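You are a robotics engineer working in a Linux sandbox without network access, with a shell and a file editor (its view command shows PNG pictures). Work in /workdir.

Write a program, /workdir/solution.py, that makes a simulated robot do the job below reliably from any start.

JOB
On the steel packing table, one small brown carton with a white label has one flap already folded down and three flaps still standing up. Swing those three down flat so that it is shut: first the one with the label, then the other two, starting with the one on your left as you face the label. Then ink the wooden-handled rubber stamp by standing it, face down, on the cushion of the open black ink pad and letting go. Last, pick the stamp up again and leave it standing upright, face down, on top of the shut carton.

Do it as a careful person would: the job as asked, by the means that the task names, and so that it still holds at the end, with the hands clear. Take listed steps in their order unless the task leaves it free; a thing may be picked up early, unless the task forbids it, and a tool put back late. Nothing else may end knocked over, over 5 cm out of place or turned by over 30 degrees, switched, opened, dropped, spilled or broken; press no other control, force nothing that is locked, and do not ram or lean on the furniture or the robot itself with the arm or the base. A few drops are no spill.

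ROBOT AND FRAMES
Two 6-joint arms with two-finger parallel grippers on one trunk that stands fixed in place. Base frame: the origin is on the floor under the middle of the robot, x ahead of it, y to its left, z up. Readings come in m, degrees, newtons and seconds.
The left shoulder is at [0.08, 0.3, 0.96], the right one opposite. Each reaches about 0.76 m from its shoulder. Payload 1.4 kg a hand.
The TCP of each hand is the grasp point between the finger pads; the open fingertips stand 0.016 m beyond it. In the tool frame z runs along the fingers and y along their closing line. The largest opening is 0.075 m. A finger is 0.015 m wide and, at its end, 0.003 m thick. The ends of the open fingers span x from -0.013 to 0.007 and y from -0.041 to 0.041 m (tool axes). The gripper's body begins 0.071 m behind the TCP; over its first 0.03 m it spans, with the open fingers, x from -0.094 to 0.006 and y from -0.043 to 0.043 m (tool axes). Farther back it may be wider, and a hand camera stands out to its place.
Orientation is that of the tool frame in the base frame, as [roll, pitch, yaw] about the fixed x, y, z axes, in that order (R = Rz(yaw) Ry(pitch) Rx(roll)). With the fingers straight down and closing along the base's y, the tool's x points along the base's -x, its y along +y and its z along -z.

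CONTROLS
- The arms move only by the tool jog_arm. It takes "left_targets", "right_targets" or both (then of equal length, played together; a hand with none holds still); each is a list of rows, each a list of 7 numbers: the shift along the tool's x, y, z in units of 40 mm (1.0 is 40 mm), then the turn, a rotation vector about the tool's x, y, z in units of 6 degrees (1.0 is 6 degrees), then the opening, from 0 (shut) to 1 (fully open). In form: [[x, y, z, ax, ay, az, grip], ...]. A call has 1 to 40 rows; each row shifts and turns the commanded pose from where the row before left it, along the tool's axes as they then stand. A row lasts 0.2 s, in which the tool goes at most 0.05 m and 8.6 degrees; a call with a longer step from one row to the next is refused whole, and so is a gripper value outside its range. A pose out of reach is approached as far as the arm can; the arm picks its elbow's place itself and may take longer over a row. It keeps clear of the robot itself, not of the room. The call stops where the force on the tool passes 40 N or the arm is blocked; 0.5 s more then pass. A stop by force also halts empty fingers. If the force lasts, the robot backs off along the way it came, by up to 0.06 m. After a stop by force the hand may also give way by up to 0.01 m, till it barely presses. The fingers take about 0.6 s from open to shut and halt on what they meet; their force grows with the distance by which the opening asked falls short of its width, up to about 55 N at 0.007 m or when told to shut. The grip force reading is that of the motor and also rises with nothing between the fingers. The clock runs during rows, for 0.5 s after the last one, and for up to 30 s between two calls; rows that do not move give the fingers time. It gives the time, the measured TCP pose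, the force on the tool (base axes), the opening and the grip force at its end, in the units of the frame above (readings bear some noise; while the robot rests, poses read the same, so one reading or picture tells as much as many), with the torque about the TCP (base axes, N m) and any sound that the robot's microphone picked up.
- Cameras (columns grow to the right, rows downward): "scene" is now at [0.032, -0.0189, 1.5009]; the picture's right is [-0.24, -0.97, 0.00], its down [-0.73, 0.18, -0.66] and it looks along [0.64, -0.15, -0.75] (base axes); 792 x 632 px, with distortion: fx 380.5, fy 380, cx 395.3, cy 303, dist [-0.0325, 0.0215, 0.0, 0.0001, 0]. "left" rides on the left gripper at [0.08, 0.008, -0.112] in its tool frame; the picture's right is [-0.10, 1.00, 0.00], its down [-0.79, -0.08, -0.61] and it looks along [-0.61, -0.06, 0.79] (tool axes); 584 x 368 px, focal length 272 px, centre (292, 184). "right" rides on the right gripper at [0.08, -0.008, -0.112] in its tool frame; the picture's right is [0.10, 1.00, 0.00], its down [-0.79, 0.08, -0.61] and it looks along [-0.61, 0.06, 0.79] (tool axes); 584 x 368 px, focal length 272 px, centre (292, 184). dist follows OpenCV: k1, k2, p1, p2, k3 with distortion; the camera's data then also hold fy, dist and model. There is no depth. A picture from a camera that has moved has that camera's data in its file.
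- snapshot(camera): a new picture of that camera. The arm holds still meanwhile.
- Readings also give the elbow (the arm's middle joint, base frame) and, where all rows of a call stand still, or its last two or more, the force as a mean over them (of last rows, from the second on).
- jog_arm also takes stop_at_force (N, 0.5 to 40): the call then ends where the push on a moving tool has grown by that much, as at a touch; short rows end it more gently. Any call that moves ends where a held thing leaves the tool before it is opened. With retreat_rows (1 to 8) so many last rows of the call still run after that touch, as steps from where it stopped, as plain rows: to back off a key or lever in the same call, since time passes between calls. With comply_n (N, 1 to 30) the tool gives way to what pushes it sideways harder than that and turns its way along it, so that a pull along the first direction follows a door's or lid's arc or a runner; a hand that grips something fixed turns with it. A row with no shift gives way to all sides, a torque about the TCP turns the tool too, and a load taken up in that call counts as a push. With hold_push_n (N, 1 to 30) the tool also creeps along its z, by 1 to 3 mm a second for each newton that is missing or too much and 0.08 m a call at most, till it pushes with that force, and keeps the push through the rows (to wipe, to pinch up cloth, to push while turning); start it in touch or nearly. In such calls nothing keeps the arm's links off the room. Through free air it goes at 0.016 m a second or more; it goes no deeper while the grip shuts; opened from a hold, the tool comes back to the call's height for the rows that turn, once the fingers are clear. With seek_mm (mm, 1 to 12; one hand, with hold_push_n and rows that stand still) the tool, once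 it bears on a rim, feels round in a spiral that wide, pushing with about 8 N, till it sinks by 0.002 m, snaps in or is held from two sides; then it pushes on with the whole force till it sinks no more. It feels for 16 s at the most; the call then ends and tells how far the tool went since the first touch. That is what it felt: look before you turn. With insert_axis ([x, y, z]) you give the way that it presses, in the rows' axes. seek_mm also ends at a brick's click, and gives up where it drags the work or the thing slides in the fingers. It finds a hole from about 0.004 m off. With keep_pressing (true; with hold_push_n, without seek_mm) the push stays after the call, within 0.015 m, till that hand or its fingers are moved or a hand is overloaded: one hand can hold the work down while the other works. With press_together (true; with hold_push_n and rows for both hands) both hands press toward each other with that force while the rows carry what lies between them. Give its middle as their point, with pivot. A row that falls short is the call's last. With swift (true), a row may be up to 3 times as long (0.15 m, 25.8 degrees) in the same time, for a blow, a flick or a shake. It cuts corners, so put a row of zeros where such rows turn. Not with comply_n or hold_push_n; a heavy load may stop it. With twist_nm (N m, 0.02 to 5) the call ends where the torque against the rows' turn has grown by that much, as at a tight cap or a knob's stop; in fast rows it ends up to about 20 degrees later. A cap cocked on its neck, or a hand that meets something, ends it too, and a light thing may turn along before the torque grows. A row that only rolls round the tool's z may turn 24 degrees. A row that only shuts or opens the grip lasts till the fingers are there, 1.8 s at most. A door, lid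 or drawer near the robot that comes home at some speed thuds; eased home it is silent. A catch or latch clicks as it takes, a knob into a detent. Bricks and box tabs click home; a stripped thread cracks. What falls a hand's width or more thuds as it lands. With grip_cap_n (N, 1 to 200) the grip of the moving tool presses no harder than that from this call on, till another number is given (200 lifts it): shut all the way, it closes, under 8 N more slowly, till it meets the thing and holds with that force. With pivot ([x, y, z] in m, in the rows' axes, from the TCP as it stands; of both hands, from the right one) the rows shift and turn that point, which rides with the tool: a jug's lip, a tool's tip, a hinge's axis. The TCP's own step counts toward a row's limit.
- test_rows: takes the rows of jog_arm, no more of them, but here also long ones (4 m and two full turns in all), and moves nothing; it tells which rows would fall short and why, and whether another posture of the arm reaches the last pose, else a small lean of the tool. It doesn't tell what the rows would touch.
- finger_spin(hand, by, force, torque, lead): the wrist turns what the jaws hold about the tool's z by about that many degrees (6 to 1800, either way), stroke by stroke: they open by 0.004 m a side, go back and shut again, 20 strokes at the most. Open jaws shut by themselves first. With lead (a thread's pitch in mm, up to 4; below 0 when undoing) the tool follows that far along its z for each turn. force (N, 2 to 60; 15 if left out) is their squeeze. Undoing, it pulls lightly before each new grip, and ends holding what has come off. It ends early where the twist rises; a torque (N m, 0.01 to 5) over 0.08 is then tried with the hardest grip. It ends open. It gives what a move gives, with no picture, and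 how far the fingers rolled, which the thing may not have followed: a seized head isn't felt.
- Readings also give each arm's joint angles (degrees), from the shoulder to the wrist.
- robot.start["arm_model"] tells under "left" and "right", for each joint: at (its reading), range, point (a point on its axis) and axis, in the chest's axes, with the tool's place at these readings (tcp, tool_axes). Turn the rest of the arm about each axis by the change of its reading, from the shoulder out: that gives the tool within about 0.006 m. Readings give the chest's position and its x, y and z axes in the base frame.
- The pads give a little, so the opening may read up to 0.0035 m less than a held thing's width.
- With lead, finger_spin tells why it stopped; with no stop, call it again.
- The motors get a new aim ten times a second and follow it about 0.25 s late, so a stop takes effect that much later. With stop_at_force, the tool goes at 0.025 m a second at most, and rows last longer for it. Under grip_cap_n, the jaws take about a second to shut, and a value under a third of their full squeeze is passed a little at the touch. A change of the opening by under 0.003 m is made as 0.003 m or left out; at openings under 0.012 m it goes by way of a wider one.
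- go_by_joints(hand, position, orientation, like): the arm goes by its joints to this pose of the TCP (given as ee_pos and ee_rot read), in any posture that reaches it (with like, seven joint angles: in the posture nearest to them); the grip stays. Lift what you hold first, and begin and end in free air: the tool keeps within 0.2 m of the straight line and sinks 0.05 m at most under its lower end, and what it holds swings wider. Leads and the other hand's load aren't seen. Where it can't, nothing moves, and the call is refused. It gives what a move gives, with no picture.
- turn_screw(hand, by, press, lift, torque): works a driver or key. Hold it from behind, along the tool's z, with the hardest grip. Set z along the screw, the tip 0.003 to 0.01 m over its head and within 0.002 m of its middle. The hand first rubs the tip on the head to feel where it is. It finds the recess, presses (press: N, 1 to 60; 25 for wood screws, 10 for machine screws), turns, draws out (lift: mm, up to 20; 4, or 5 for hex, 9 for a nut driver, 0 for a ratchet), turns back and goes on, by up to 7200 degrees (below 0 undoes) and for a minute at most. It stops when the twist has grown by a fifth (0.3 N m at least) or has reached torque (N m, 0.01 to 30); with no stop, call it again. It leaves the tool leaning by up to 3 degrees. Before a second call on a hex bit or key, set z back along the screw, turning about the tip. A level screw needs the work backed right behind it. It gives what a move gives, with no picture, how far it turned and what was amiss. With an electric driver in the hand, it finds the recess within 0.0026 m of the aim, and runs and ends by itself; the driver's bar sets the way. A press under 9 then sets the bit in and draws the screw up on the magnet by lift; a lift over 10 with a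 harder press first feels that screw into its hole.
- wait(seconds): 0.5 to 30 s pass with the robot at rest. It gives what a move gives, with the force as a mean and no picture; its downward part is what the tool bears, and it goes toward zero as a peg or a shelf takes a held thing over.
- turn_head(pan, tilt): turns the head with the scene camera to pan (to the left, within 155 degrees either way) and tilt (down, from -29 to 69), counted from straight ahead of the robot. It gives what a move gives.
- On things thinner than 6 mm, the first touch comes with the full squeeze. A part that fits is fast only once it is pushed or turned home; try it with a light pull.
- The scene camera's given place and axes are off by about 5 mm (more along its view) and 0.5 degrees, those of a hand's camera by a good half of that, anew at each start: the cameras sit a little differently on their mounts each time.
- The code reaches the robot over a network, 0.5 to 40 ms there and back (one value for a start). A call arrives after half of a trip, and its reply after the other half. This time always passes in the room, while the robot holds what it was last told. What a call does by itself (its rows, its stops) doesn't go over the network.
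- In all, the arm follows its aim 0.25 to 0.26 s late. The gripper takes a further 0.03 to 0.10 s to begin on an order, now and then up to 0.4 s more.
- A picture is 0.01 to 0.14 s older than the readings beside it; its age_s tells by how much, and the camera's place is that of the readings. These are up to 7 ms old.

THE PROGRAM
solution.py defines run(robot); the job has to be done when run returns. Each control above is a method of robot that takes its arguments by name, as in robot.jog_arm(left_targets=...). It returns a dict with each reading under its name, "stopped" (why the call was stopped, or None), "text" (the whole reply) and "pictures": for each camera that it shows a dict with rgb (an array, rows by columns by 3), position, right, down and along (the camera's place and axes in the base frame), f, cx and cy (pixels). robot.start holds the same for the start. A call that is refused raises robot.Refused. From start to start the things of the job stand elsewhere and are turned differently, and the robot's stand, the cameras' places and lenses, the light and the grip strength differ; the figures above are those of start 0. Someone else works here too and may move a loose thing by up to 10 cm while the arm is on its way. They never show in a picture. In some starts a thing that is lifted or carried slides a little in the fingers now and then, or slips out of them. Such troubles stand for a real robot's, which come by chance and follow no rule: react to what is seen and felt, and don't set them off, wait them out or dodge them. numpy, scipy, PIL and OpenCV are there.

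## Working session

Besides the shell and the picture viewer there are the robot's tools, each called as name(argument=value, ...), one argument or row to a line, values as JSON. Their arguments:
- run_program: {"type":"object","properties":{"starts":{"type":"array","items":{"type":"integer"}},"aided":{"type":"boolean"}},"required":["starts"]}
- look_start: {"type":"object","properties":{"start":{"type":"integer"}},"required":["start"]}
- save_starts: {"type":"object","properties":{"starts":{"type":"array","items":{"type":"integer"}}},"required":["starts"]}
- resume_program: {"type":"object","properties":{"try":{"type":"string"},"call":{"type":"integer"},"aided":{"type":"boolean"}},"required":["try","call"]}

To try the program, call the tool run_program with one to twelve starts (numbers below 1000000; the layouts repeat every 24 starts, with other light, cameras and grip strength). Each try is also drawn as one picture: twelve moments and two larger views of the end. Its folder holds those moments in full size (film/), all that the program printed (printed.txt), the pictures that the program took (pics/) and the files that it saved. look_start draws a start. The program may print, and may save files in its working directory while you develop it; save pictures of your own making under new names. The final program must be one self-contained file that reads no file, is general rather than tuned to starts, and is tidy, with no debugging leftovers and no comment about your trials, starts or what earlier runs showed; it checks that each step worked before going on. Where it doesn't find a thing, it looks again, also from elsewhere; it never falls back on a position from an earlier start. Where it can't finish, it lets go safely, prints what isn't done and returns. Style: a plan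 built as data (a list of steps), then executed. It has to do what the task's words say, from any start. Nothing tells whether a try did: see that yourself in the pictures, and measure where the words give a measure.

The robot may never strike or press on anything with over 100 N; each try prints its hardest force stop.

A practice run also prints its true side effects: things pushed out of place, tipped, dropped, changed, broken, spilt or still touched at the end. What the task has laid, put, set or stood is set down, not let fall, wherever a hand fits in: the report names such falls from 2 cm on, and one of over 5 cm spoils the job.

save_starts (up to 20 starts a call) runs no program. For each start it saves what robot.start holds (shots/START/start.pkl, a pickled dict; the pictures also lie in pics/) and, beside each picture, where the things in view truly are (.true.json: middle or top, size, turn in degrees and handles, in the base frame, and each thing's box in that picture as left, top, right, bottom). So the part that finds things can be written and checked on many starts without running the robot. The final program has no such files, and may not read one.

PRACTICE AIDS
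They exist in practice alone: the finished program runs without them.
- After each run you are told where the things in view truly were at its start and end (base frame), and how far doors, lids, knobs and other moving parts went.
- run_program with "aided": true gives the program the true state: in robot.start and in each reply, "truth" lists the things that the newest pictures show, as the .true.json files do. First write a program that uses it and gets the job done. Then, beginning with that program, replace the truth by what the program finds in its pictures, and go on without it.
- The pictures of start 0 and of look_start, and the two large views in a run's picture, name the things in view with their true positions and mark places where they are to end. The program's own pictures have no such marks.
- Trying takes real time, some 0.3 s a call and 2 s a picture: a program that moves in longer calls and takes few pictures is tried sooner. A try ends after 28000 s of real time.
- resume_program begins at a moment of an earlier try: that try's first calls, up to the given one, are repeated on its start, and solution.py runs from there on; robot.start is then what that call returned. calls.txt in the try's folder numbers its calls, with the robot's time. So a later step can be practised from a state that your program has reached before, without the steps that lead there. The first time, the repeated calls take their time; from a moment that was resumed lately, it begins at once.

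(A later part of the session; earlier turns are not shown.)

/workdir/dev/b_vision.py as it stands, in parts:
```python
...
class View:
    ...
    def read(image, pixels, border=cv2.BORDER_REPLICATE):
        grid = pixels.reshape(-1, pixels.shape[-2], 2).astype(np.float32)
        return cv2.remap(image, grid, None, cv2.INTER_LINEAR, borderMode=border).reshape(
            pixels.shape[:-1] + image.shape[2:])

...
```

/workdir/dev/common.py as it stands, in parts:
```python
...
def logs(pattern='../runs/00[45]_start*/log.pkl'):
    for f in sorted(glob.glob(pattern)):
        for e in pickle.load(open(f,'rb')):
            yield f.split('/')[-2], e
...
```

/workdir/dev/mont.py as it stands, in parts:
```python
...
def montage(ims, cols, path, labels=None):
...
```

```bash
cd /workdir; ls; ls dev; wc dev/*.py
```

```text
dev
pics
runs
shots
show.py
solution.py
start0
a_head.py
b_vision.py
c_arm.py
common.py
d_geom.py
exp1.py
exp2.py
exp3.py
kin.py
mont.py
t_hand.py
t_kin.py
t_plan.py
t_push.py
t_scene.py
t_shape.py
   47   213  1365 dev/a_head.py
  296  1690 14213 dev/b_vision.py
  198  1084  9081 dev/c_arm.py
   29   118  1748 dev/common.py
   68   443  3527 dev/d_geom.py
   60   350  3035 dev/exp1.py
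  108   615  6248 dev/exp2.py
  120   681  6896 dev/exp3.py
   77   440  3167 dev/kin.py
   10    32   464 dev/mont.py
   11    25   623 dev/t_hand.py
   12    24   417 dev/t_kin.py
   46   121  2374 dev/t_plan.py
   16    41   770 dev/t_push.py
   13    43   757 dev/t_scene.py
   25    85  1406 dev/t_shape.py
 1136  6005 56091 total
```

```bash
cd /workdir/dev; cat a_head.py; cat b_vision.py
```

```text
"""Shut the carton's three flaps, ink the stamp on the pad, stand it on the carton.

Lengths are in metres and angles in radians, in the robot's base frame.  A hand pose is
[x, y, z, azimuth, tilt]: the fingers lean `tilt` from straight down toward `azimuth`
and close along a level line.
"""
import cv2
import numpy as np
from scipy import ndimage, optimize
from scipy.spatial.transform import Rotation

DEG = np.pi / 180
UP = np.array([0.0, 0.0, 1.0])
SIDES = ("left", "right")

# The table and the things of the job.
TABLE_Z = 0.800
CARTON_HALF = (0.098, 0.090)        # half depth (from the label to the back) and half width
CARTON_HEIGHT = 0.202
STAMP_HALF = (0.031, 0.016)         # the stamp's block
KNOB_Z = 0.062                      # the knob's middle over the stamp's face
KNOB_RADIUS = 0.015
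CUSHION_Z = 0.814
CUSHION_HALF = (0.048, 0.029)
TRAY_HALF = (0.055, 0.036)          # the open lid is as large and lies beside the tray


class Trouble(Exception):
    """A step cannot be finished."""


def unit(v):
    return np.asarray(v, float) / np.linalg.norm(v)


def heading(angle):
    return np.array([np.cos(angle), np.sin(angle), 0.0])


def wrap(angle, period=2 * np.pi):
    return (angle + period / 2) % period - period / 2


def turned(yaw):
    c, s = np.cos(yaw), np.sin(yaw)
    return np.array([[c, -s, 0.0], [s, c, 0.0], [0.0, 0.0, 1.0]])


# ---------------------------------------------------------------- shapes
# A thing's place is [x, y, z, yaw, pitch, roll]; its shape is a list of convex parts.

def axes_of(place):
    return Rotation.from_euler("ZYX", np.asarray(place)[..., 3:]).as_matrix()


def put(place, points):
    return np.asarray(points) @ axes_of(place).T + place[:3]


def level(x, y, z, yaw):
    return np.array([x, y, z, yaw, 0.0, 0.0])


def slab(half, low, high, y=0.0):
    return np.array([[a * half[0], y + b * half[1], z]
                     for a in (-1, 1) for b in (-1, 1) for z in (low, high)])


def lathe(*rings):
    return np.array([radius * heading(a) + z * UP for z, radius in rings for a in np.arange(0, 360, 15) * DEG])


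STAMP_SHAPE = [
    np.vstack([slab((0.029, 0.0135), 0.0, 0.004), slab((0.031, 0.0142), 0.0055, 0.0145),
               slab((0.0292, 0.016), 0.0055, 0.0145), slab((0.0292, 0.0142), 0.004, 0.016)]),
    lathe((0.016, 0.009), (0.035, 0.0067)),
    lathe((0.035, 0.0067), (0.0585, 0.0158), (0.0665, 0.0156), (0.0718, 0.0128), (0.078, 0.0)),
]
PAD_SHAPE = [slab(TRAY_HALF, 0.0, 0.016), slab(TRAY_HALF, 0.0, 0.005, 2 * TRAY_HALF[1])]

# Each flap: the way from the carton's middle to its hinge (carton frame: x away from the label,
# y to the left as one faces it), the hinge's distance and height, half its width, its length.
FLAPS = {
    "label": dict(out=(-1, 0, 0), offset=0.096, height=0.199, half=0.087, length=0.096),
    "left": dict(out=(0, 1, 0), offset=0.088, height=0.202, half=0.097, length=0.094),
    "right": dict(out=(0, -1, 0), offset=0.088, height=0.202, half=0.097, length=0.094),
    "back": dict(out=(1, 0, 0), offset=0.096, height=0.199, half=0.087, length=0.096),
}


def on_flap(name, angle, radius, along):
    """Points of a flap in the carton's frame; at angle 0 it stands, at 90 degrees it is shut."""
    flap = FLAPS[name]
    out = np.array(flap["out"], float)
    radius, along = np.asarray(radius)[..., None], np.asarray(along)[..., None]
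    return ((flap["offset"] - radius * np.sin(angle)) * out
            + (flap["height"] + radius * np.cos(angle)) * UP + along * np.cross(UP, out))


def flap_corners(name, angle):
    flap = FLAPS[name]
    return on_flap(name, angle, flap["length"] * np.array([0, 1, 1, 0]), flap["half"] * np.array([-1, -1, 1, 1]))


def carton_shape(standing):
    """The carton with those flaps standing."""
    return [slab(CARTON_HALF, 0.0, CARTON_HEIGHT)] + [flap_corners(name, 0.0) for name in standing]


# ---------------------------------------------------------------- seeing

def ramp(value, low, high):
    return np.clip((value - low) / (high - low), 0.0, 1.0)


def colour_step(a, b):
    """How unlike two colours (lightness, warmth, redness) are."""
    return np.linalg.norm((a - b) * np.float32([0.6, 1.0, 2.0]), axis=-1)


def any_edge(inside, outside, ahead, behind):
    step = np.maximum(colour_step(inside, outside) - 0.7 * colour_step(ahead, behind), 0.0)
    return step / (step + 0.12)


def brown_edge(inside, outside, ahead, behind):
    """The rim of wood or card."""
    brown = ramp(inside[..., 1], 0.15, 0.4) * ramp(inside[..., 1] - outside[..., 1], -0.3, 0.0)
    return any_edge(inside, outside, ahead, behind) * (0.25 + 0.75 * brown)


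def black_edge(inside, outside, ahead, behind):
    """The rim of a black thing on a lighter ground."""
    step = np.maximum(outside[..., 0] - inside[..., 0] - 0.7 * np.abs(ahead - behind)[..., 0], 0.0)
    return step / (step + 0.2) * ramp(inside[..., 1], 0.5, 0.3)


class View:
    """A picture with its camera; shapes are found by laying their outlines over it."""

    def __init__(self, picture):
        light = np.log(picture["rgb"].astype(np.float32) + 12)
        red, green, blue = np.moveaxis(light, -1, 0)
        self.colours = np.dstack([light.mean(-1), red - blue, red - green])
        self.blurred = {}
        self.open = np.ones(red.shape, np.float32)
        self.place = np.array(picture["position"])
        self.axes = np.array([picture["right"], picture["down"], picture["along"]])
        self.focal = np.array([picture["f"], picture.get("fy", picture["f"])])
        self.centre = np.array([picture["cx"], picture["cy"]])
        self.k1, self.k2 = picture.get("dist", (0.0, 0.0))[:2]
        self.random = np.random.default_rng(0)

    def project(self, points):
        local = (points - self.place) @ self.axes.T
        flat = local[..., :2] / np.maximum(local[..., 2:], 0.01)
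        r2 = np.minimum((flat ** 2).sum(-1, keepdims=True), 3.0)
        return flat * (1 + self.k1 * r2 + self.k2 * r2 ** 2) * self.focal + self.centre

    @staticmethod
    def read(image, pixels, border=cv2.BORDER_REPLICATE):
        grid = pixels.reshape(-1, pixels.shape[-2], 2).astype(np.float32)
        return cv2.remap(image, grid, None, cv2.INTER_LINEAR, borderMode=border).reshape(
            pixels.shape[:-1] + image.shape[2:])

    def colour(self, pixels, blur=0.6):
        if blur not in self.blurred:
            self.blurred[blur] = cv2.GaussianBlur(self.colours, (0, 0), blur)
        return self.read(self.blurred[blur], pixels)

    def hide(self, place=None, shape=(), balls=()):
        """From now on leave out what lies behind this shape or these balls (x, y, z, radius)."""
        for part in shape:
            hull = cv2.convexHull(np.round(self.project(put(place, part))).astype(np.int32))
            cv2.fillConvexPoly(self.open, hull, 0.0)
            cv2.polylines(self.open, [hull], True, 0.0, 3)
        for *centre, radius in balls:
            depth = (centre - self.place) @ self.axes[2]
            if depth > radius:
                pixel = tuple(int(v) for v in self.project(np.array(centre)))
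                cv2.circle(self.open, pixel, int(self.focal[0] * radius / depth), 0.0, -1)

    def trace(self, corners, pixels, count):
        """Evenly spread points on a line through the corners, with its normals in the picture."""
        sides = np.diff(pixels, axis=0)
        lengths = np.linalg.norm(sides, axis=1) + 1e-9
        ends = np.cumsum(lengths)
        marks = (np.arange(count) + 0.5) * ends[-1] / count
        i = np.searchsorted(ends, marks)
        share = (1 - (ends[i] - marks) / lengths[i])[:, None]
        normals = (sides / lengths[:, None])[i, ::-1] * [1, -1]
        return corners[i] + share * (corners[i + 1] - corners[i]), normals

    def outline(self, place, shape, count=100, lines=()):
        """Points (in the thing's frame) on its silhouette and on `lines`, with outward normals."""
        rims = []
        for part in shape:
            pixels = self.project(put(place, part))
            order = cv2.convexHull(pixels.astype(np.float32), returnPoints=False)[:, 0]
            order = np.r_[order, order[0]]
            rims.append((part[order], pixels[order]))
        rims += [(line, self.project(put(place, line))) for line in lines]
        lengths = np.array([np.linalg.norm(np.diff(pixels, axis=0), axis=1).sum() for _, pixels in rims])
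        found = []
        for k, (corners, pixels) in enumerate(rims):
            points, normals = self.trace(corners, pixels, int(count * lengths[k] / lengths.sum()) + 1)
            beyond = self.project(put(place, points)) + 1.2 * normals
            free = np.ones(len(points), bool)
            for j, (_, other) in enumerate(rims[:len(shape)] if k < len(shape) else []):
                if j != k:
                    outward = np.diff(other, axis=0)[:, ::-1] * [1, -1]
                    free &= (((beyond[:, None] - other[:-1]) * outward).sum(-1) > 0).any(axis=1)
            found.append((points[free], normals[free]))
        return [np.vstack(column) for column in zip(*found)]

    def match(self, places, outline, edge, width, unseen=0.3):
        """For each place, how well the picture shows the outline there (0 to 1)."""
        points, normals = outline
        pixels = self.project(points @ axes_of(places).transpose(0, 2, 1) + places[:, None, :3])
        across, along = width * normals, width * normals[:, ::-1] * [1, -1]
        merit = edge(*(self.colour(pixels + way, width / 2) for way in (-across, across, along, -along)))
        seen = self.read(self.open, pixels, cv2.BORDER_CONSTANT)
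        return (merit * seen + unseen * (1 - seen)).mean(axis=1)

    def fit(self, guess, spread, shape, edge, widths=(3.0, 2.0, 1.3), lines=(), tries=2):
        """The best place for a shape about `spread` from a guess, and its match."""
        spread = np.array(spread, float)
        free = spread > 0

        def rate(places, outline, width):
            doubt = 0.003 * (((places - guess)[:, free] / spread[free]) ** 2).sum(axis=1)
            return self.match(places, outline, edge, width) - doubt

        def climb(best, reach, widths):
            cover = np.diag((reach * spread[free]) ** 2)
            for width in widths:
                outline = self.outline(best, shape, 160, lines)
                for _ in range(6):
                    places = np.tile(best, (200, 1))
                    places[1:, free] = self.random.multivariate_normal(best[free], cover, 199)
                    elite = places[np.argsort(-rate(places, outline, width))[:20]]
                    moves = (elite - best)[:, free]
                    cover = 0.25 * cover + 0.75 * moves.T @ moves / len(moves)
                    best = elite[:8].mean(axis=0)
                cover = cover + np.diag((0.1 * spread[free]) ** 2)
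            return rate(best[None], self.outline(best, shape, 320, lines), widths[-1])[0], best

        found = [climb(np.array(guess, float), 1.0, widths[k % 2:]) for k in range(tries)]
        if free[:3].all():
            best = max(found, key=lambda item: item[0])[1]
            depth = np.r_[best[:3] - self.place, 0, 0, 0]
            found += [climb(best + share * depth, 0.2, widths[-3:]) for share in (-0.05, 0.0, 0.05)]
        best = max(found, key=lambda item: item[0])[1]
        return best, self.match(best[None], self.outline(best, shape, 320, lines), edge, widths[-1])[0]

    def sweep(self, region, step, stances, shape, edge, width, likely, keep=4):
        """The best few places apart from each other in a region (x and y ranges) of the table.

        `stances` are places at the origin; `likely` picks the spots worth trying."""
        tile = np.arange(-0.06 + step / 2, 0.06, step)
        tile = np.array([[x, y, 0, 0, 0, 0] for x in tile for y in tile])
        found = []
        for x in np.arange(region[0] + 0.06, region[1] + 0.06, 0.12):
            for y in np.arange(region[2] + 0.06, region[3] + 0.06, 0.12):
                for stance in stances:
                    places = tile + stance + [x, y, 0, 0, 0, 0]
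                    places = places[likely(places)]
                    if len(places):
                        outline = self.outline(places.mean(axis=0), shape, 70)
                        merit = self.match(places, outline, edge, width)
                        found.append((merit.max(), places[merit.argmax()]))
        best = []
        for _, place in sorted(found, key=lambda item: -item[0]):
            if len(best) < keep and all(np.linalg.norm(place[:2] - other[:2]) > 0.02 for other in best):
                best.append(place)
        return best

    def shows(self, places, points, test):
        """For each place, the share of the thing's points whose colour passes the test."""
        pixels = self.project(np.array(points) @ axes_of(places).transpose(0, 2, 1) + places[:, None, :3])
        seen = self.read(self.open, pixels, cv2.BORDER_CONSTANT)
        return (test(self.colour(pixels)) * seen).sum(axis=1) / np.maximum(seen.sum(axis=1), 0.3 * len(points))


WORK_AREA = (0.28, 0.92, -0.52, 0.68)


def is_brown(colour):
    return (colour[..., 1] > 0.27) & (colour[..., 1] < 1.05)


def carton_lines(standing):
    """The carton's creases that show besides its silhouette."""
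    x, y = CARTON_HALF
    rim = np.array([[-x, y, CARTON_HEIGHT], [-x, -y, CARTON_HEIGHT]])
    back = np.array([[x, -0.06, CARTON_HEIGHT], [x, 0.06, CARTON_HEIGHT]])
    return [] if "label" in standing else [rim, back]


def fit_carton(view, guess, standing, spread=0.006):
    return view.fit(guess, [spread, spread, 0, 4 * spread, 0, 0], carton_shape(standing), brown_edge,
                    lines=carton_lines(standing))


def find_carton(view, standing):
    shape = carton_shape(standing)
    front = [[-CARTON_HALF[0], y, z] for y in (-0.07, 0, 0.07) for z in (0.02, 0.1, 0.18)]
    table = [[-CARTON_HALF[0] - 0.05, y, 0] for y in (-0.07, 0, 0.07)]

    def likely(places):
        return (view.shows(places, front, is_brown) > 0.7) & (view.shows(places, table, is_brown) < 0.7)

    stances = [level(0, 0, TABLE_Z, yaw) for yaw in np.arange(-30, 31, 7.5) * DEG]
    guesses = view.sweep((0.38, 0.86, -0.48, 0.48), 0.008, stances, shape, brown_edge, 3.0, likely, 3)
    return sorted((fit_carton(view, guess, standing) for guess in guesses), key=lambda item: -item[1])


def find_pad(view):
    face = [[x, y, 0.01] for x in (-0.04, 0, 0.04) for y in (-0.02, 0.02, 0.055, 0.09)]
    dark = np.percentile(view.colours[..., 0], 50) - 0.2

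    def likely(places):
        return view.shows(places, face, lambda colour: (colour[..., 0] < dark) & (colour[..., 1] < 0.35)) > 0.7

    stances = [level(0, 0, TABLE_Z, yaw) for yaw in np.arange(0, 360, 10) * DEG]
    guesses = view.sweep(WORK_AREA, 0.006, stances, PAD_SHAPE, black_edge, 2.5, likely, 5)
    return sorted((fit_pad(view, guess) for guess in guesses), key=lambda item: -item[1])


def fit_pad(view, guess):
    return view.fit(guess, [0.005, 0.005, 0, 4 * DEG, 0, 0], PAD_SHAPE, black_edge, (2.5, 1.8, 1.3))


def find_stamp(view, height=TABLE_Z):
    wood = [[0, 0, KNOB_Z], [0.018, 0, 0.016], [-0.018, 0, 0.016], [0, 0, 0.04]]

    def likely(places):
        return view.shows(places, wood, is_brown) > 0.7

    stances = [level(0, 0, height, yaw) for yaw in np.arange(0, 180, 15) * DEG]
    guesses = view.sweep(WORK_AREA, 0.004, stances, STAMP_SHAPE, brown_edge, 2.0, likely, 4)
    return sorted((view.fit(guess, [0.004, 0.004, 0, 8 * DEG, 0, 0], STAMP_SHAPE, brown_edge, (2.0, 1.5, 1.1))
                   for guess in guesses), key=lambda item: -item[1])
```

```bash
cd /workdir/dev; cat c_arm.py; cat d_geom.py
```

```text
# ---------------------------------------------------------------- arms

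def tool_axes(azimuth, tilt):
    c, s = np.cos(tilt), np.sin(tilt)
    return turned(azimuth) @ np.array([[-c, 0.0, s], [0.0, 1.0, 0.0], [-s, 0.0, -c]])


def make_pose(point, azimuth, tilt):
    return np.array([*point, azimuth, tilt])


def shifted(pose, shift):
    return make_pose(pose[:3] + shift, *pose[3:])


def backed_off(pose, distance):
    return shifted(pose, -distance * tool_axes(*pose[3:])[:, 2])


def fill_in(poses, step=0.03, turn=6 * DEG):
    """Poses along the straight lines between the given ones, without the first."""
    out = []
    for a, b in zip(poses, poses[1:]):
        d = b - a
        n = int(np.ceil(max(np.linalg.norm(d[:3]) / step, np.hypot(*d[3:]) / turn, 1e-9)))
        out += [a + d * (i + 1) / n for i in range(n)]
    return out


class Block:
    """An upright box that the arm keeps clear of."""

    def __init__(self, centre, yaw, half):
        self.centre, self.axes, self.half = np.array(centre), turned(yaw), np.array(half)

    def distance(self, points):
        d = np.abs((points - self.centre) @ self.axes) - self.half
        return np.linalg.norm(np.maximum(d, 0), axis=1) + np.minimum(d.max(axis=1), 0)


TABLE = Block([1.25, 0.0, TABLE_Z - 0.05], 0.0, [1.0, 2.0, 0.05])


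def hand_balls(opening, load):
    """Balls (x, y, z, radius; tool frame) round the hand; `load` gives those of a held thing."""
    balls = [(-0.044, 0, -0.13, 0.040), (-0.044, 0, -0.17, 0.045),
             (0.04, 0, -0.118, 0.014), (0.085, 0, -0.118, 0.020)]
    for side in (-1, 1):
        balls += [(-0.003, side * (opening / 2 + 0.002), 0.008, 0.010),
                  (-0.012, side * (opening / 2 + 0.004), -0.020, 0.016),
                  (-0.015, side * (opening / 2 + 0.006), -0.050, 0.020),
                  (-0.045, side * (opening / 2 + 0.006), -0.055, 0.020),
                  (-0.015, side * 0.035, -0.088, 0.025), (-0.072, side * 0.035, -0.088, 0.025)]
    return np.array(balls + list(load))


class Arm:
    """One arm: where it can reach, and moves through hand poses."""

    def __init__(self, robot, side):
        self.robot, self.side = robot, side
        self.out = 1.0 if side == "left" else -1.0
        start, keep = robot.start, [0, 1, 3, 4, 5, 6]
        model = start["arm_model"][side]
        chest, frame = np.array(start["chest position"]), np.array(start["chest axes"])
        points = np.array(model["point"])[keep] @ frame + chest
        axes = np.array(model["axis"])[keep] @ frame
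        tcp = np.array(model["tcp"]) @ frame + chest
        tool = (np.array(model["tool_axes"]) @ frame).T
        wrist = points[5] + axes[5] * ((points[4] - points[5]) @ axes[5])
        self.wrist = tool.T @ (wrist - tcp)
        self.base = np.array([*points[0, :2], points[1, 2]])
        self.lengths = np.linalg.norm(np.diff([self.base, *points[1:4], wrist], axis=0), axis=1)
        self.sense = np.sign([axes[0, 2], 1, 1, 1, axes[4] @ np.cross(axes[3], tool[:, 2]),
                              axes[5] @ tool[:, 2]])
        self.at = np.array(model["at"])[keep] * DEG
        self.range = np.array(model["range"])[keep] * DEG
        self.zero = self.posture(tcp, tool)[0]
        self.grip = 1.0
        self.load = []
        self.note(start)
        self.aim_where_it_is()

    def posture(self, point, axes):
        """Inverse kinematics: link angles, spare reach, and the elbow's and forearm's ends."""
        shoulder, upper, fore, link = self.lengths
        wrist = point + axes @ self.wrist - self.base
        swing = np.arctan2(wrist[1], wrist[0])
        plane = turned(swing)
        x, y, z = axes.T @ plane
        pitch = np.arctan2(-z[2], z[0])
        c, s = np.cos(pitch), np.sin(pitch)
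        lean = np.arctan2(-z[1], c * z[0] - s * z[2])
        roll = np.arctan2(s * y[0] + c * y[2], -s * x[0] - c * x[2])
        r, h = np.hypot(*wrist[:2]) - link * c - shoulder, wrist[2] + link * s
        span = np.hypot(r, h)
        bend = np.arccos(np.clip((span ** 2 - upper ** 2 - fore ** 2) / (2 * upper * fore), -1, 1))
        lift = np.arctan2(-h, r) - np.arctan2(fore * np.sin(bend), upper + fore * np.cos(bend))
        ends = np.array([[shoulder + upper * np.cos(lift), 0, -upper * np.sin(lift)],
                         [shoulder + r, 0, h]]) @ plane.T + self.base
        angles = np.array([swing, lift, bend, pitch - lift - bend, lean, roll])
        return angles, upper + fore - span, ends

    def room(self, poses, blocks, opening=None):
        """The least gap to the blocks over these poses; -1 if one of them is out of reach."""
        balls = hand_balls(0.075 * self.grip if opening is None else opening, self.load)
        radii = np.r_[balls[:, 3], [0.05] * 5]
        points = []
        for pose in poses:
            axes = tool_axes(*pose[3:])
            angles, spare, ends = self.posture(pose[:3], axes)
            joints = self.at + self.sense * wrap(angles - self.zero)
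            slack = np.minimum(joints - self.range[:, 0], self.range[:, 1] - joints)
            if spare < 0.012 or slack.min() < 4 * DEG or abs(angles[4]) > 70 * DEG:
                return -1.0
            points += [balls[:, :3] @ axes.T + pose[:3], np.linspace(*ends, 5)]
        points, radii = np.vstack(points), np.tile(radii, len(poses))
        return min([1.0] + [(b.distance(points) - radii).min() for b in blocks])

    def bearing(self, point):
        return np.arctan2(*(point[:2] - self.base[:2])[::-1])

    def reaching(self, bearing, radius, height, tilt):
        point = self.base + radius * heading(bearing)
        return make_pose([*point[:2], height], bearing, tilt)

    def note(self, reply):
        self.point = np.array(reply[self.side + "_ee_pos"])
        self.axes = Rotation.from_euler("xyz", reply[self.side + "_ee_rot"], degrees=True).as_matrix()
        self.opening = reply[self.side + "_grip_width"]

    def aim_where_it_is(self):
        azimuth = np.arctan2(-self.axes[0, 1], self.axes[1, 1])
        tilt = np.arctan2(self.axes[:, 2] @ heading(azimuth), -self.axes[2, 2])
        self.aim, self.aim_axes = make_pose(self.point, azimuth, tilt), self.axes

    def move(self, poses, step=0.03, **options):
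        """Go through the poses in straight lines; tells whether the arm went all the way."""
        path = fill_in([self.aim, *poses], step)
        for first in range(0, len(path), 40):
            rows = []
            for pose in path[first:first + 40]:
                axes = tool_axes(*pose[3:])
                shift = self.aim_axes.T @ (pose[:3] - self.aim[:3])
                turn = Rotation.from_matrix(self.aim_axes.T @ axes).as_rotvec()
                rows.append([*map(float, shift / 0.04), *map(float, turn / (6 * DEG)), self.grip])
                self.aim, self.aim_axes = pose, axes
            reply = self.robot.jog_arm(**{self.side + "_targets": rows}, **options)
            self.note(reply)
            if reply["stopped"]:
                print(f"The {self.side} arm was stopped: {reply['stopped']}")
                self.aim_where_it_is()
                return False
        return True

    def set_grip(self, grip, **options):
        self.grip = float(grip)
        self.move([self.aim] * 3, **options)

    def settle(self, point, within=0.0015, tries=4):
        """Make up for the soft joints: shift the aim till the hand reads at the point."""
        for _ in range(tries):
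            miss = point - self.point
            if np.linalg.norm(miss) < within or not self.move([shifted(self.aim, miss)], 0.005):
                return

    def route(self, goal, blocks, start=None):
        """The shortest of some ways to the goal that keep clear of the blocks, or None."""
        start = self.aim if start is None else start
        gap = min(0.025, *(self.room([pose], blocks) - 0.004 for pose in (start, goal)))
        bearings = self.bearing(start), self.bearing(goal)

        def stations(pose, bearing):
            radius = np.linalg.norm(pose[:2] - self.base[:2])
            for pull in (0.0, 0.08, 0.16, 0.26):
                for rise in (0.0, 0.06, 0.14, 0.22):
                    tilt = pose[4] if self.load else max(pose[4], min(3 * rise, 0.7))
                    via = self.reaching(bearing, max(radius - pull, 0.26), pose[2] + rise, tilt)
                    yield make_pose(via[:3], pose[3] if pull < 0.1 else bearing, tilt)

        ways = [[a, b, goal] for a in stations(start, bearings[0]) for b in stations(goal, bearings[1])]
        ways.sort(key=lambda way: np.linalg.norm(np.diff([start, *way], axis=0)[:, :3], axis=1).sum())
        for way in ways:
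            if self.room(fill_in([start, *way]), blocks) >= max(gap, 0.0):
                return way
        return None

    def travel(self, goal, blocks, step=0.03):
        way = self.route(goal, blocks)
        if way is None:
            raise Trouble(f"the {self.side} arm has no clear way")
        return self.move(way, step)

    @property
    def rest(self):
        return self.reaching(self.out * 60 * DEG, 0.28, 1.0, 20 * DEG)


# ---------------------------------------------------------------- the things, and ways to handle them

# Each flap: the way from the carton's middle to its hinge (carton frame: x away from the
# label, y to the left as one faces it), the hinge's distance and height, half its width, its length.
FLAPS = {
    "label": dict(out=(-1, 0, 0), offset=0.096, height=0.999, half=0.086, length=0.096),
    "left": dict(out=(0, 1, 0), offset=0.088, height=1.002, half=0.097, length=0.090),
    "right": dict(out=(0, -1, 0), offset=0.088, height=1.002, half=0.097, length=0.090),
    "back": dict(out=(1, 0, 0), offset=0.096, height=0.999, half=0.086, length=0.096),
}
FINGERTIP = np.array([0.007, 0.0, 0.016])       # the shut fingers' lower corner, tool frame
PUSH_RADIUS = 0.062                             # how far from its hinge a flap is pushed


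def flap_point(carton, name, angle, radius, along=0.0):
    """A point on a flap's middle plane; angle 0 stands upright and 90 degrees lies shut."""
    flap = FLAPS[name]
    out = turned(carton[2]) @ flap["out"]
    return (np.array([*carton[:2], flap["height"]]) + (flap["offset"] - radius * np.sin(angle)) * out
            + radius * np.cos(angle) * UP + along * np.cross(UP, out))


def flap_block(carton, name, angle=0.0):
    flap = FLAPS[name]
    yaw = carton[2] + np.arctan2(flap["out"][1], flap["out"][0])
    half = flap["length"] / 2
    return Block(flap_point(carton, name, angle, half), yaw,
                 [0.002 + half * abs(np.sin(angle)), flap["half"], 0.002 + half * abs(np.cos(angle))])


def carton_block(carton, top=CARTON_TOP):
    return Block([*carton[:2], (TABLE_Z + top) / 2], carton[2], [*CARTON_HALF, (top - TABLE_Z) / 2])


def stamp_block(stamp):
    return Block([*stamp[:2], stamp[2] + 0.039], 0.0, [0.03, 0.03, 0.039])


def push_pose(carton, name, angle, along, azimuth, tilt):
    point = flap_point(carton, name, angle, PUSH_RADIUS, along)
    return make_pose(point - tool_axes(azimuth, tilt) @ FINGERTIP, azimuth, tilt)


def choose_push(arms, carton, name, standing):
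    """The arm, the place along the hinge and the hand's direction for swinging a flap down."""
    others = [flap_block(carton, other) for other in standing if other != name]
    ahead = [carton_block(carton), flap_block(carton, name), *others]
    during = [carton_block(carton, CARTON_TOP - 0.025), *others]
    inward = -turned(carton[2]) @ FLAPS[name]["out"]
    near = -np.sign(np.cross(inward, UP) @ heading(carton[2]))
    options = []
    for arm in arms:
        for along in ((0.0, 0.015, -0.015, 0.03, -0.03) if name == "label" else near * np.array([0.03, 0.05, 0.065])):
            bearing = arm.bearing(flap_point(carton, name, 90 * DEG, PUSH_RADIUS, along))
            for skew in np.arange(-30, 31, 10) * DEG:
                for tilt in np.arange(40, 71, 5) * DEG:
                    cost = (abs(skew) + abs(tilt - 45 * DEG) + 4 * abs(along)
                            - heading(bearing + skew) @ inward)
                    options.append((cost, arm, along, bearing + skew, tilt))
    for need in (0.022, 0.012, 0.004):
        for _, arm, *push in sorted(options, key=lambda option: option[0]):
            arc = [push_pose(carton, name, a * DEG, *push) for a in (-40, 0, 30, 60, 95)]
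            if arm.room(arc, during, 0.0) >= min(need, 0.008) and arm.room(arc, others, 0.0) >= need \
                    and arm.room(arc[:1], ahead, 0.0) >= need * 0.7:
                return arm, push
    raise Trouble(f"no hand reaches the {name} flap")
```

```bash
cd /workdir/dev; cat exp3.py; cat common.py; cat t_scene.py; cat mont.py
```

```text
import pickle
LOG = []
import builtins
OUT = open("out.txt", "w")
def print(*a): builtins.print(*a, file=OUT, flush=True)
def run(robot):
    try:
        job(robot)
    finally:
        pickle.dump(LOG, open("log.pkl", "wb"))

class Spy:
    def __init__(self, robot):
        self.r = robot; self.start = robot.start; self.truth = {}; self.last = robot.start; self.take(robot.start)
    def take(self, r):
        for t in r.get("truth", []):
            self.truth[t["name"] + ("/top" if "top" in t else "")] = t
        if "time_s" in r: self.last = r
        return r
    def __getattr__(self, n):
        return lambda **k: self.take(getattr(self.r, n)(**k))

def job(robot):
    robot = Spy(robot)
    T = robot.truth
    arms = [Arm(robot, s) for s in SIDES]
    def snap(cam, label):
        r = robot.snapshot(camera=cam)
        LOG.append(dict(label=label, cam=cam, pic=r["pictures"][cam], truth=dict(T), read={k: v for k, v in robot.last.items() if k not in ("pictures", "truth", "text", "arm_model")}))
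    def box():
        b = T["printed parcel carton"]; return np.r_[b["centre"][:2], (b["yaw"]+90)*DEG]
    def ang(): return [T["printed parcel carton %s flap" % n]["now"] for n in ("front", "left", "right", "back")]
    def stamp():
        t = T["rubber stamp"]; return np.r_[t["centre"][:2], t["centre"][2]-0.039, t["yaw"]*DEG]
    for arm in arms:
        arm.move([make_pose([*arm.aim[:2], max(arm.aim[2], 0.97)], *arm.aim[3:])])
        arm.move([arm.reaching(arm.bearing(arm.aim), 0.26, 1.0, 15*DEG), arm.rest])
    robot.turn_head(pan=5, tilt=48)
    snap("scene", "overview")
    standing = ["label", "left", "right"]
    for name in list(standing):
        c = box()
        arm, push = choose_push(arms, c, name, standing)
        print(name, arm.side, np.round(push[0], 3), np.round(np.array(push[1:])/DEG))
        arm.grip = 0.0
        def read_angle():
            tip = arm.point + arm.axes @ FINGERTIP - flap_point(c, name, 0, 0)
            return np.arctan2(tip @ (-turned(c[2]) @ FLAPS[name]["out"]), tip[2])/DEG
        idx = ["label", "left", "right"].index(name)
        a0 = -40
        for a1 in ((78, 93) if name == "label" else (75, 99)):
            blocks = [TABLE, carton_block(c), stamp_block(stamp())] + [flap_block(c, n, 0 if (n != name or a0 < 0) else 75*DEG) for n in standing]
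            arm.travel(push_pose(c, name, a0*DEG, *push), blocks)
            if a0 < 0: snap("scene", name+"pre")
            arm.move([push_pose(c, name, a*DEG, *push) for a in np.linspace(a0, a1-12, 12)[1:]], 0.01)
            for k in range(12):
                rest = a1 - ang()[idx]
                want = push_pose(c, name, a1*DEG, *push)
                print("  ", k, "aim-read", ((arm.aim[:3]-arm.point)*1000).round(1), "read %.1f" % read_angle(), "true", ang(), robot.last[arm.side+"_ft_force"])
                if rest < 1.5 or arm.point[2]-arm.aim[2] > 0.028: break
                arm.move([shifted(arm.aim, -UP*min(0.006, 0.7*rest*DEG*PUSH_RADIUS))], 0.003)
            a0 = 35
            arm.move([make_pose([*arm.aim[:2], 1.08], *arm.aim[3:])], 0.015)
            blocks = [TABLE, carton_block(c), stamp_block(stamp())] + [flap_block(c, n, 0 if n != name else 75*DEG) for n in standing]
            arm.travel(arm.rest, blocks)
            snap("scene", f"{name}{a1}")
            print("     after", ang(), box())
        standing.remove(name)
    blocks = [TABLE, carton_block(box())]
    st = stamp()
    pad = T["ink pad/top"]; pad = np.r_[pad["top"][:2], pad["yaw"]*DEG]
    p1 = st[:3] + KNOB_Z*UP; p2 = np.r_[pad[:2], CUSHION_Z+KNOB_Z]
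    arm = arms[0]; best = None
    for tilt in range(0, 66, 5):
        for d2 in range(-90, 91, 5):
            a2 = arm.bearing(p2)+d2*DEG
            d1 = wrap(a2-(pad[2]-st[3])-arm.bearing(p1), np.pi)
            g1, g2 = make_pose(p1, arm.bearing(p1)+d1, tilt*DEG), make_pose(p2, a2, tilt*DEG)
            cost = abs(tilt-35)*.5+max(abs(d1/DEG), abs(d2))
            if (best is None or cost < best[0]) and arm.room([g1, backed_off(g1, 0.07), g2, shifted(g2, 0.03*UP), backed_off(g2, 0.07)], blocks, 0.075) >= 0.02:
                best = (cost, g1, g2)
    def report(label, arm):
        t = T["rubber stamp"]
        print(label, "read", arm.point.round(4), "stamp-read", ((np.array(t["centre"])+[0, 0, KNOB_Z-0.039]-arm.point)*1000).round(1), "yaw", t["yaw"], "tilt", t["tilt"], "open", arm.opening, robot.last[arm.side+"_grip_force"], robot.last[arm.side+"_ft_force"], "aim-read", ((arm.aim[:3]-arm.point)*1000).round(1))
    def transfer(arm, g1, g2, tag):
        print(tag, arm.side, (g1[3:]/DEG).round(), (g2[3:]/DEG).round())
        arm.grip = 1.0
        arm.travel(backed_off(g1, 0.07), blocks+[stamp_block(stamp())])
        snap(arm.side, tag+"pre7"); report("pre", arm)
        g1 = make_pose(stamp()[:3]+KNOB_Z*UP, *g1[3:])
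        arm.move([backed_off(g1, 0.035)], 0.01); pass
        arm.move([g1], 0.01); arm.settle(g1[:3]); snap(arm.side, tag+"at"); report("at", arm)
        arm.set_grip(0.0, grip_cap_n=25); arm.set_grip(0.0); report("shut", arm); pass
        arm.move([shifted(arm.aim, 0.05*UP)], 0.01); report("lifted", arm); snap(arm.side, tag+"lifted")
        axes = tool_axes(*g1[3:])
        arm.load = [(*(axes.T @ [0, 0, -0.035]), 0.035)]
        arm.travel(shifted(backed_off(g2, 0.06), 0.01*UP), blocks, 0.02); report("near", arm); snap("scene", tag+"near")
        arm.move([shifted(g2, 0.02*UP)], 0.01); arm.settle(g2[:3]+0.02*UP); report("above", arm); snap(arm.side, tag+"above"); snap("scene", tag+"above")
        for i in range(6):
            arm.move([shifted(arm.aim, -0.006*UP)], 0.003); report("down", arm)
        arm.load = []
        arm.set_grip(1.0); report("open", arm); pass
        arm.move([backed_off(arm.aim, 0.07)], 0.015); snap(arm.side, tag+"left")
        arm.travel(arm.rest, blocks+[stamp_block(stamp())]); snap("scene", tag+"done"); report("done", arm)
    transfer(arm, best[1], best[2], "pad_")
    p2 = stamp()[:3] + KNOB_Z*UP; best = None; c = box()
    for arm in arms:
        for tilt in range(0, 70, 5):
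            for u in (0, -0.02, -0.04, -0.05):
                for v in (0.045, -0.045):
                    p3 = np.r_[c[:2], CARTON_TOP+KNOB_Z]+turned(c[2])@[u, v, 0]
                    g3 = make_pose(p3, arm.bearing(p3), tilt*DEG)
                    if arm.room([g3, shifted(g3, 0.03*UP), backed_off(g3, 0.07)], blocks, 0.075) < 0.02: continue
                    for d2 in (0, 10, -10, 20, -20, 30, -30):
                        g2 = make_pose(p2, arm.bearing(p2)+d2*DEG, tilt*DEG)
                        cost = abs(tilt-35)+abs(d2)*.5+abs(u)*100+abs(v-.045)*100
                        if (best is None or cost < best[0]) and arm.room([g2, shifted(g2, 0.03*UP), backed_off(g2, 0.07)], blocks, 0.075) >= 0.02:
                            best = (cost, arm, g2, g3)
    transfer(*best[1:], "top_")
    print(ang())
import pickle, json, time, glob, sys
from mont import montage
exec(open('a_head.py').read()); exec(open('b_vision.py').read())
def logs(pattern='../runs/00[45]_start*/log.pkl'):
    for f in sorted(glob.glob(pattern)):
        for e in pickle.load(open(f,'rb')):
            yield f.split('/')[-2], e
def tr_carton(T):
    b=T['printed parcel carton']; return level(*b['centre'][:2],0.8,(b['yaw']+90)*DEG)
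def tr_stamp(T):
    t=T['rubber stamp']; return level(*t['centre'][:2],t['centre'][2]-0.039,t['yaw']*DEG)
def tr_pad(T):
    if 'ink pad/top' in T: t=T['ink pad/top']; return level(*t['top'][:2],0.8,t['yaw']*DEG)
    t=T['ink pad']; y=t['yaw']*DEG; c=np.array(t['centre'])-0.036*heading(y+np.pi/2); return level(*c[:2],0.8,y)
def tr_flaps(T): return [T["printed parcel carton %s flap" % n]["now"] for n in ("front", "left", "right", "back")]
def shots():
    for d in sorted(glob.glob('../shots/*'),key=lambda d:int(d.split('/')[-1])):
        st=pickle.load(open(d+'/start.pkl','rb')); T={}
        for c in ['scene','left','right']:
            for t in json.load(open(f'{d}/pics/000_{c}.true.json'))['things']: T[t['name']+('/top' if 'top' in t else '')]=t
        yield int(d.split('/')[-1]), st, T
def draw(pic,items,centre,half,zoom):
    v=View(pic); c=np.round(v.project(np.array(centre))).astype(int)
    im=cv2.copyMakeBorder(pic['rgb'],400,400,400,400,cv2.BORDER_CONSTANT)[c[1]-half+400:c[1]+half+400,c[0]-half+400:c[0]+half+400]
    im=cv2.resize(im,None,fx=zoom,fy=zoom,interpolation=cv2.INTER_CUBIC)
    for place,shape,*lines in items:
        p,n=v.outline(place,shape,120,*lines)
        for q in (v.project(put(place,p))-c+half+0.5)*zoom-0.5: cv2.circle(im,(int(round(q[0])),int(round(q[1]))),1,(0,255,0),-1)
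    return im
exec(open('common.py').read())
def show(tag,v,T):
    t=time.time(); o=[tag]
    def rep(n,R,tr,per):
        p,m=R[0]; o.append('%s %.2f/%.2f %s %.0f'%(n,m,max([0]+[b for a,b in R if np.linalg.norm(a[:2]-p[:2])>0.02]),((p-tr)[:2]*1000).round().astype(int),wrap(p[3]-tr[3],per)/DEG)); return p
    c=rep('C',find_carton(v,['label','left','right']),tr_carton(T),2*np.pi)
    v.hide(c,carton_shape(['label','left','right']))
    rep('P',find_pad(v),tr_pad(T),2*np.pi); rep('S',find_stamp(v),tr_stamp(T),np.pi)
    print(*o,'%.1fs'%(time.time()-t),sep=' | ')
for run,e in logs():
    if e['label']=='overview': show(run,View(e['pic']),e['truth'])
for s,st,T in shots():
    if s in (0,2,4,9,11,12,13,14,15,16,18,19,23): show(s,View(st['pictures']['scene']),T)
import numpy as np, cv2
def montage(ims, cols, path, labels=None):
    h=max(i.shape[0] for i in ims); w=max(i.shape[1] for i in ims)
    rows=(len(ims)+cols-1)//cols
    M=np.zeros((rows*h,cols*w,3),np.uint8)
    for k,i in enumerate(ims):
        i=np.ascontiguousarray(i).copy()
        if labels: cv2.putText(i,str(labels[k]),(3,14),0,0.45,(255,0,0),1)
        M[k//cols*h:k//cols*h+i.shape[0],k%cols*w:k%cols*w+i.shape[1]]=i
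    cv2.imwrite(path,M[...,::-1])
```

View /workdir/start0/pics/000_scene.png

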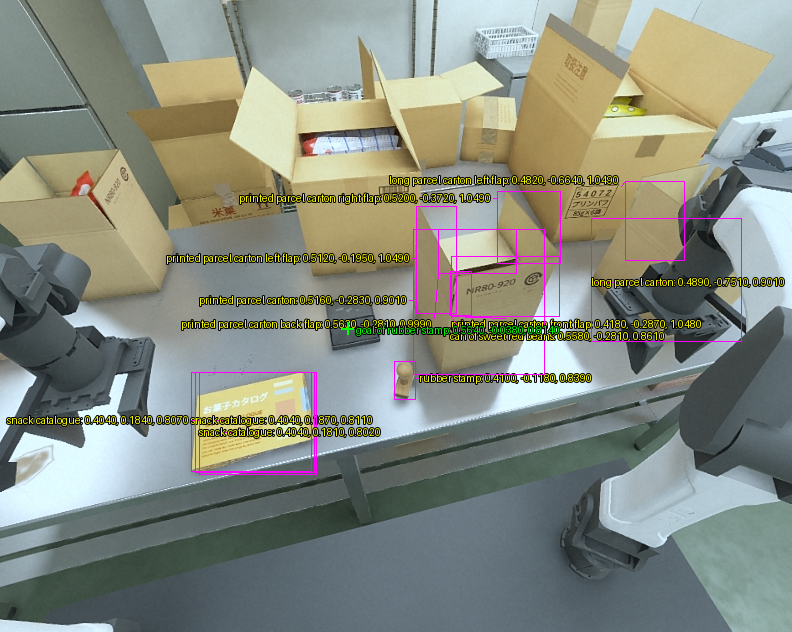

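```bash
cd /workdir/dev; cat > m1.py <<'E'
exec(open('common.py').read())
ims=[];lab=[]
for run,e in logs():
    if e['label']=='overview':
        ims.append(e['pic']['rgb'][60:520,80:700]);lab.append(run)
montage(ims[:6],3,'../pics/ov.png',lab)
E
python m1.py
```

```text
(no output)
```

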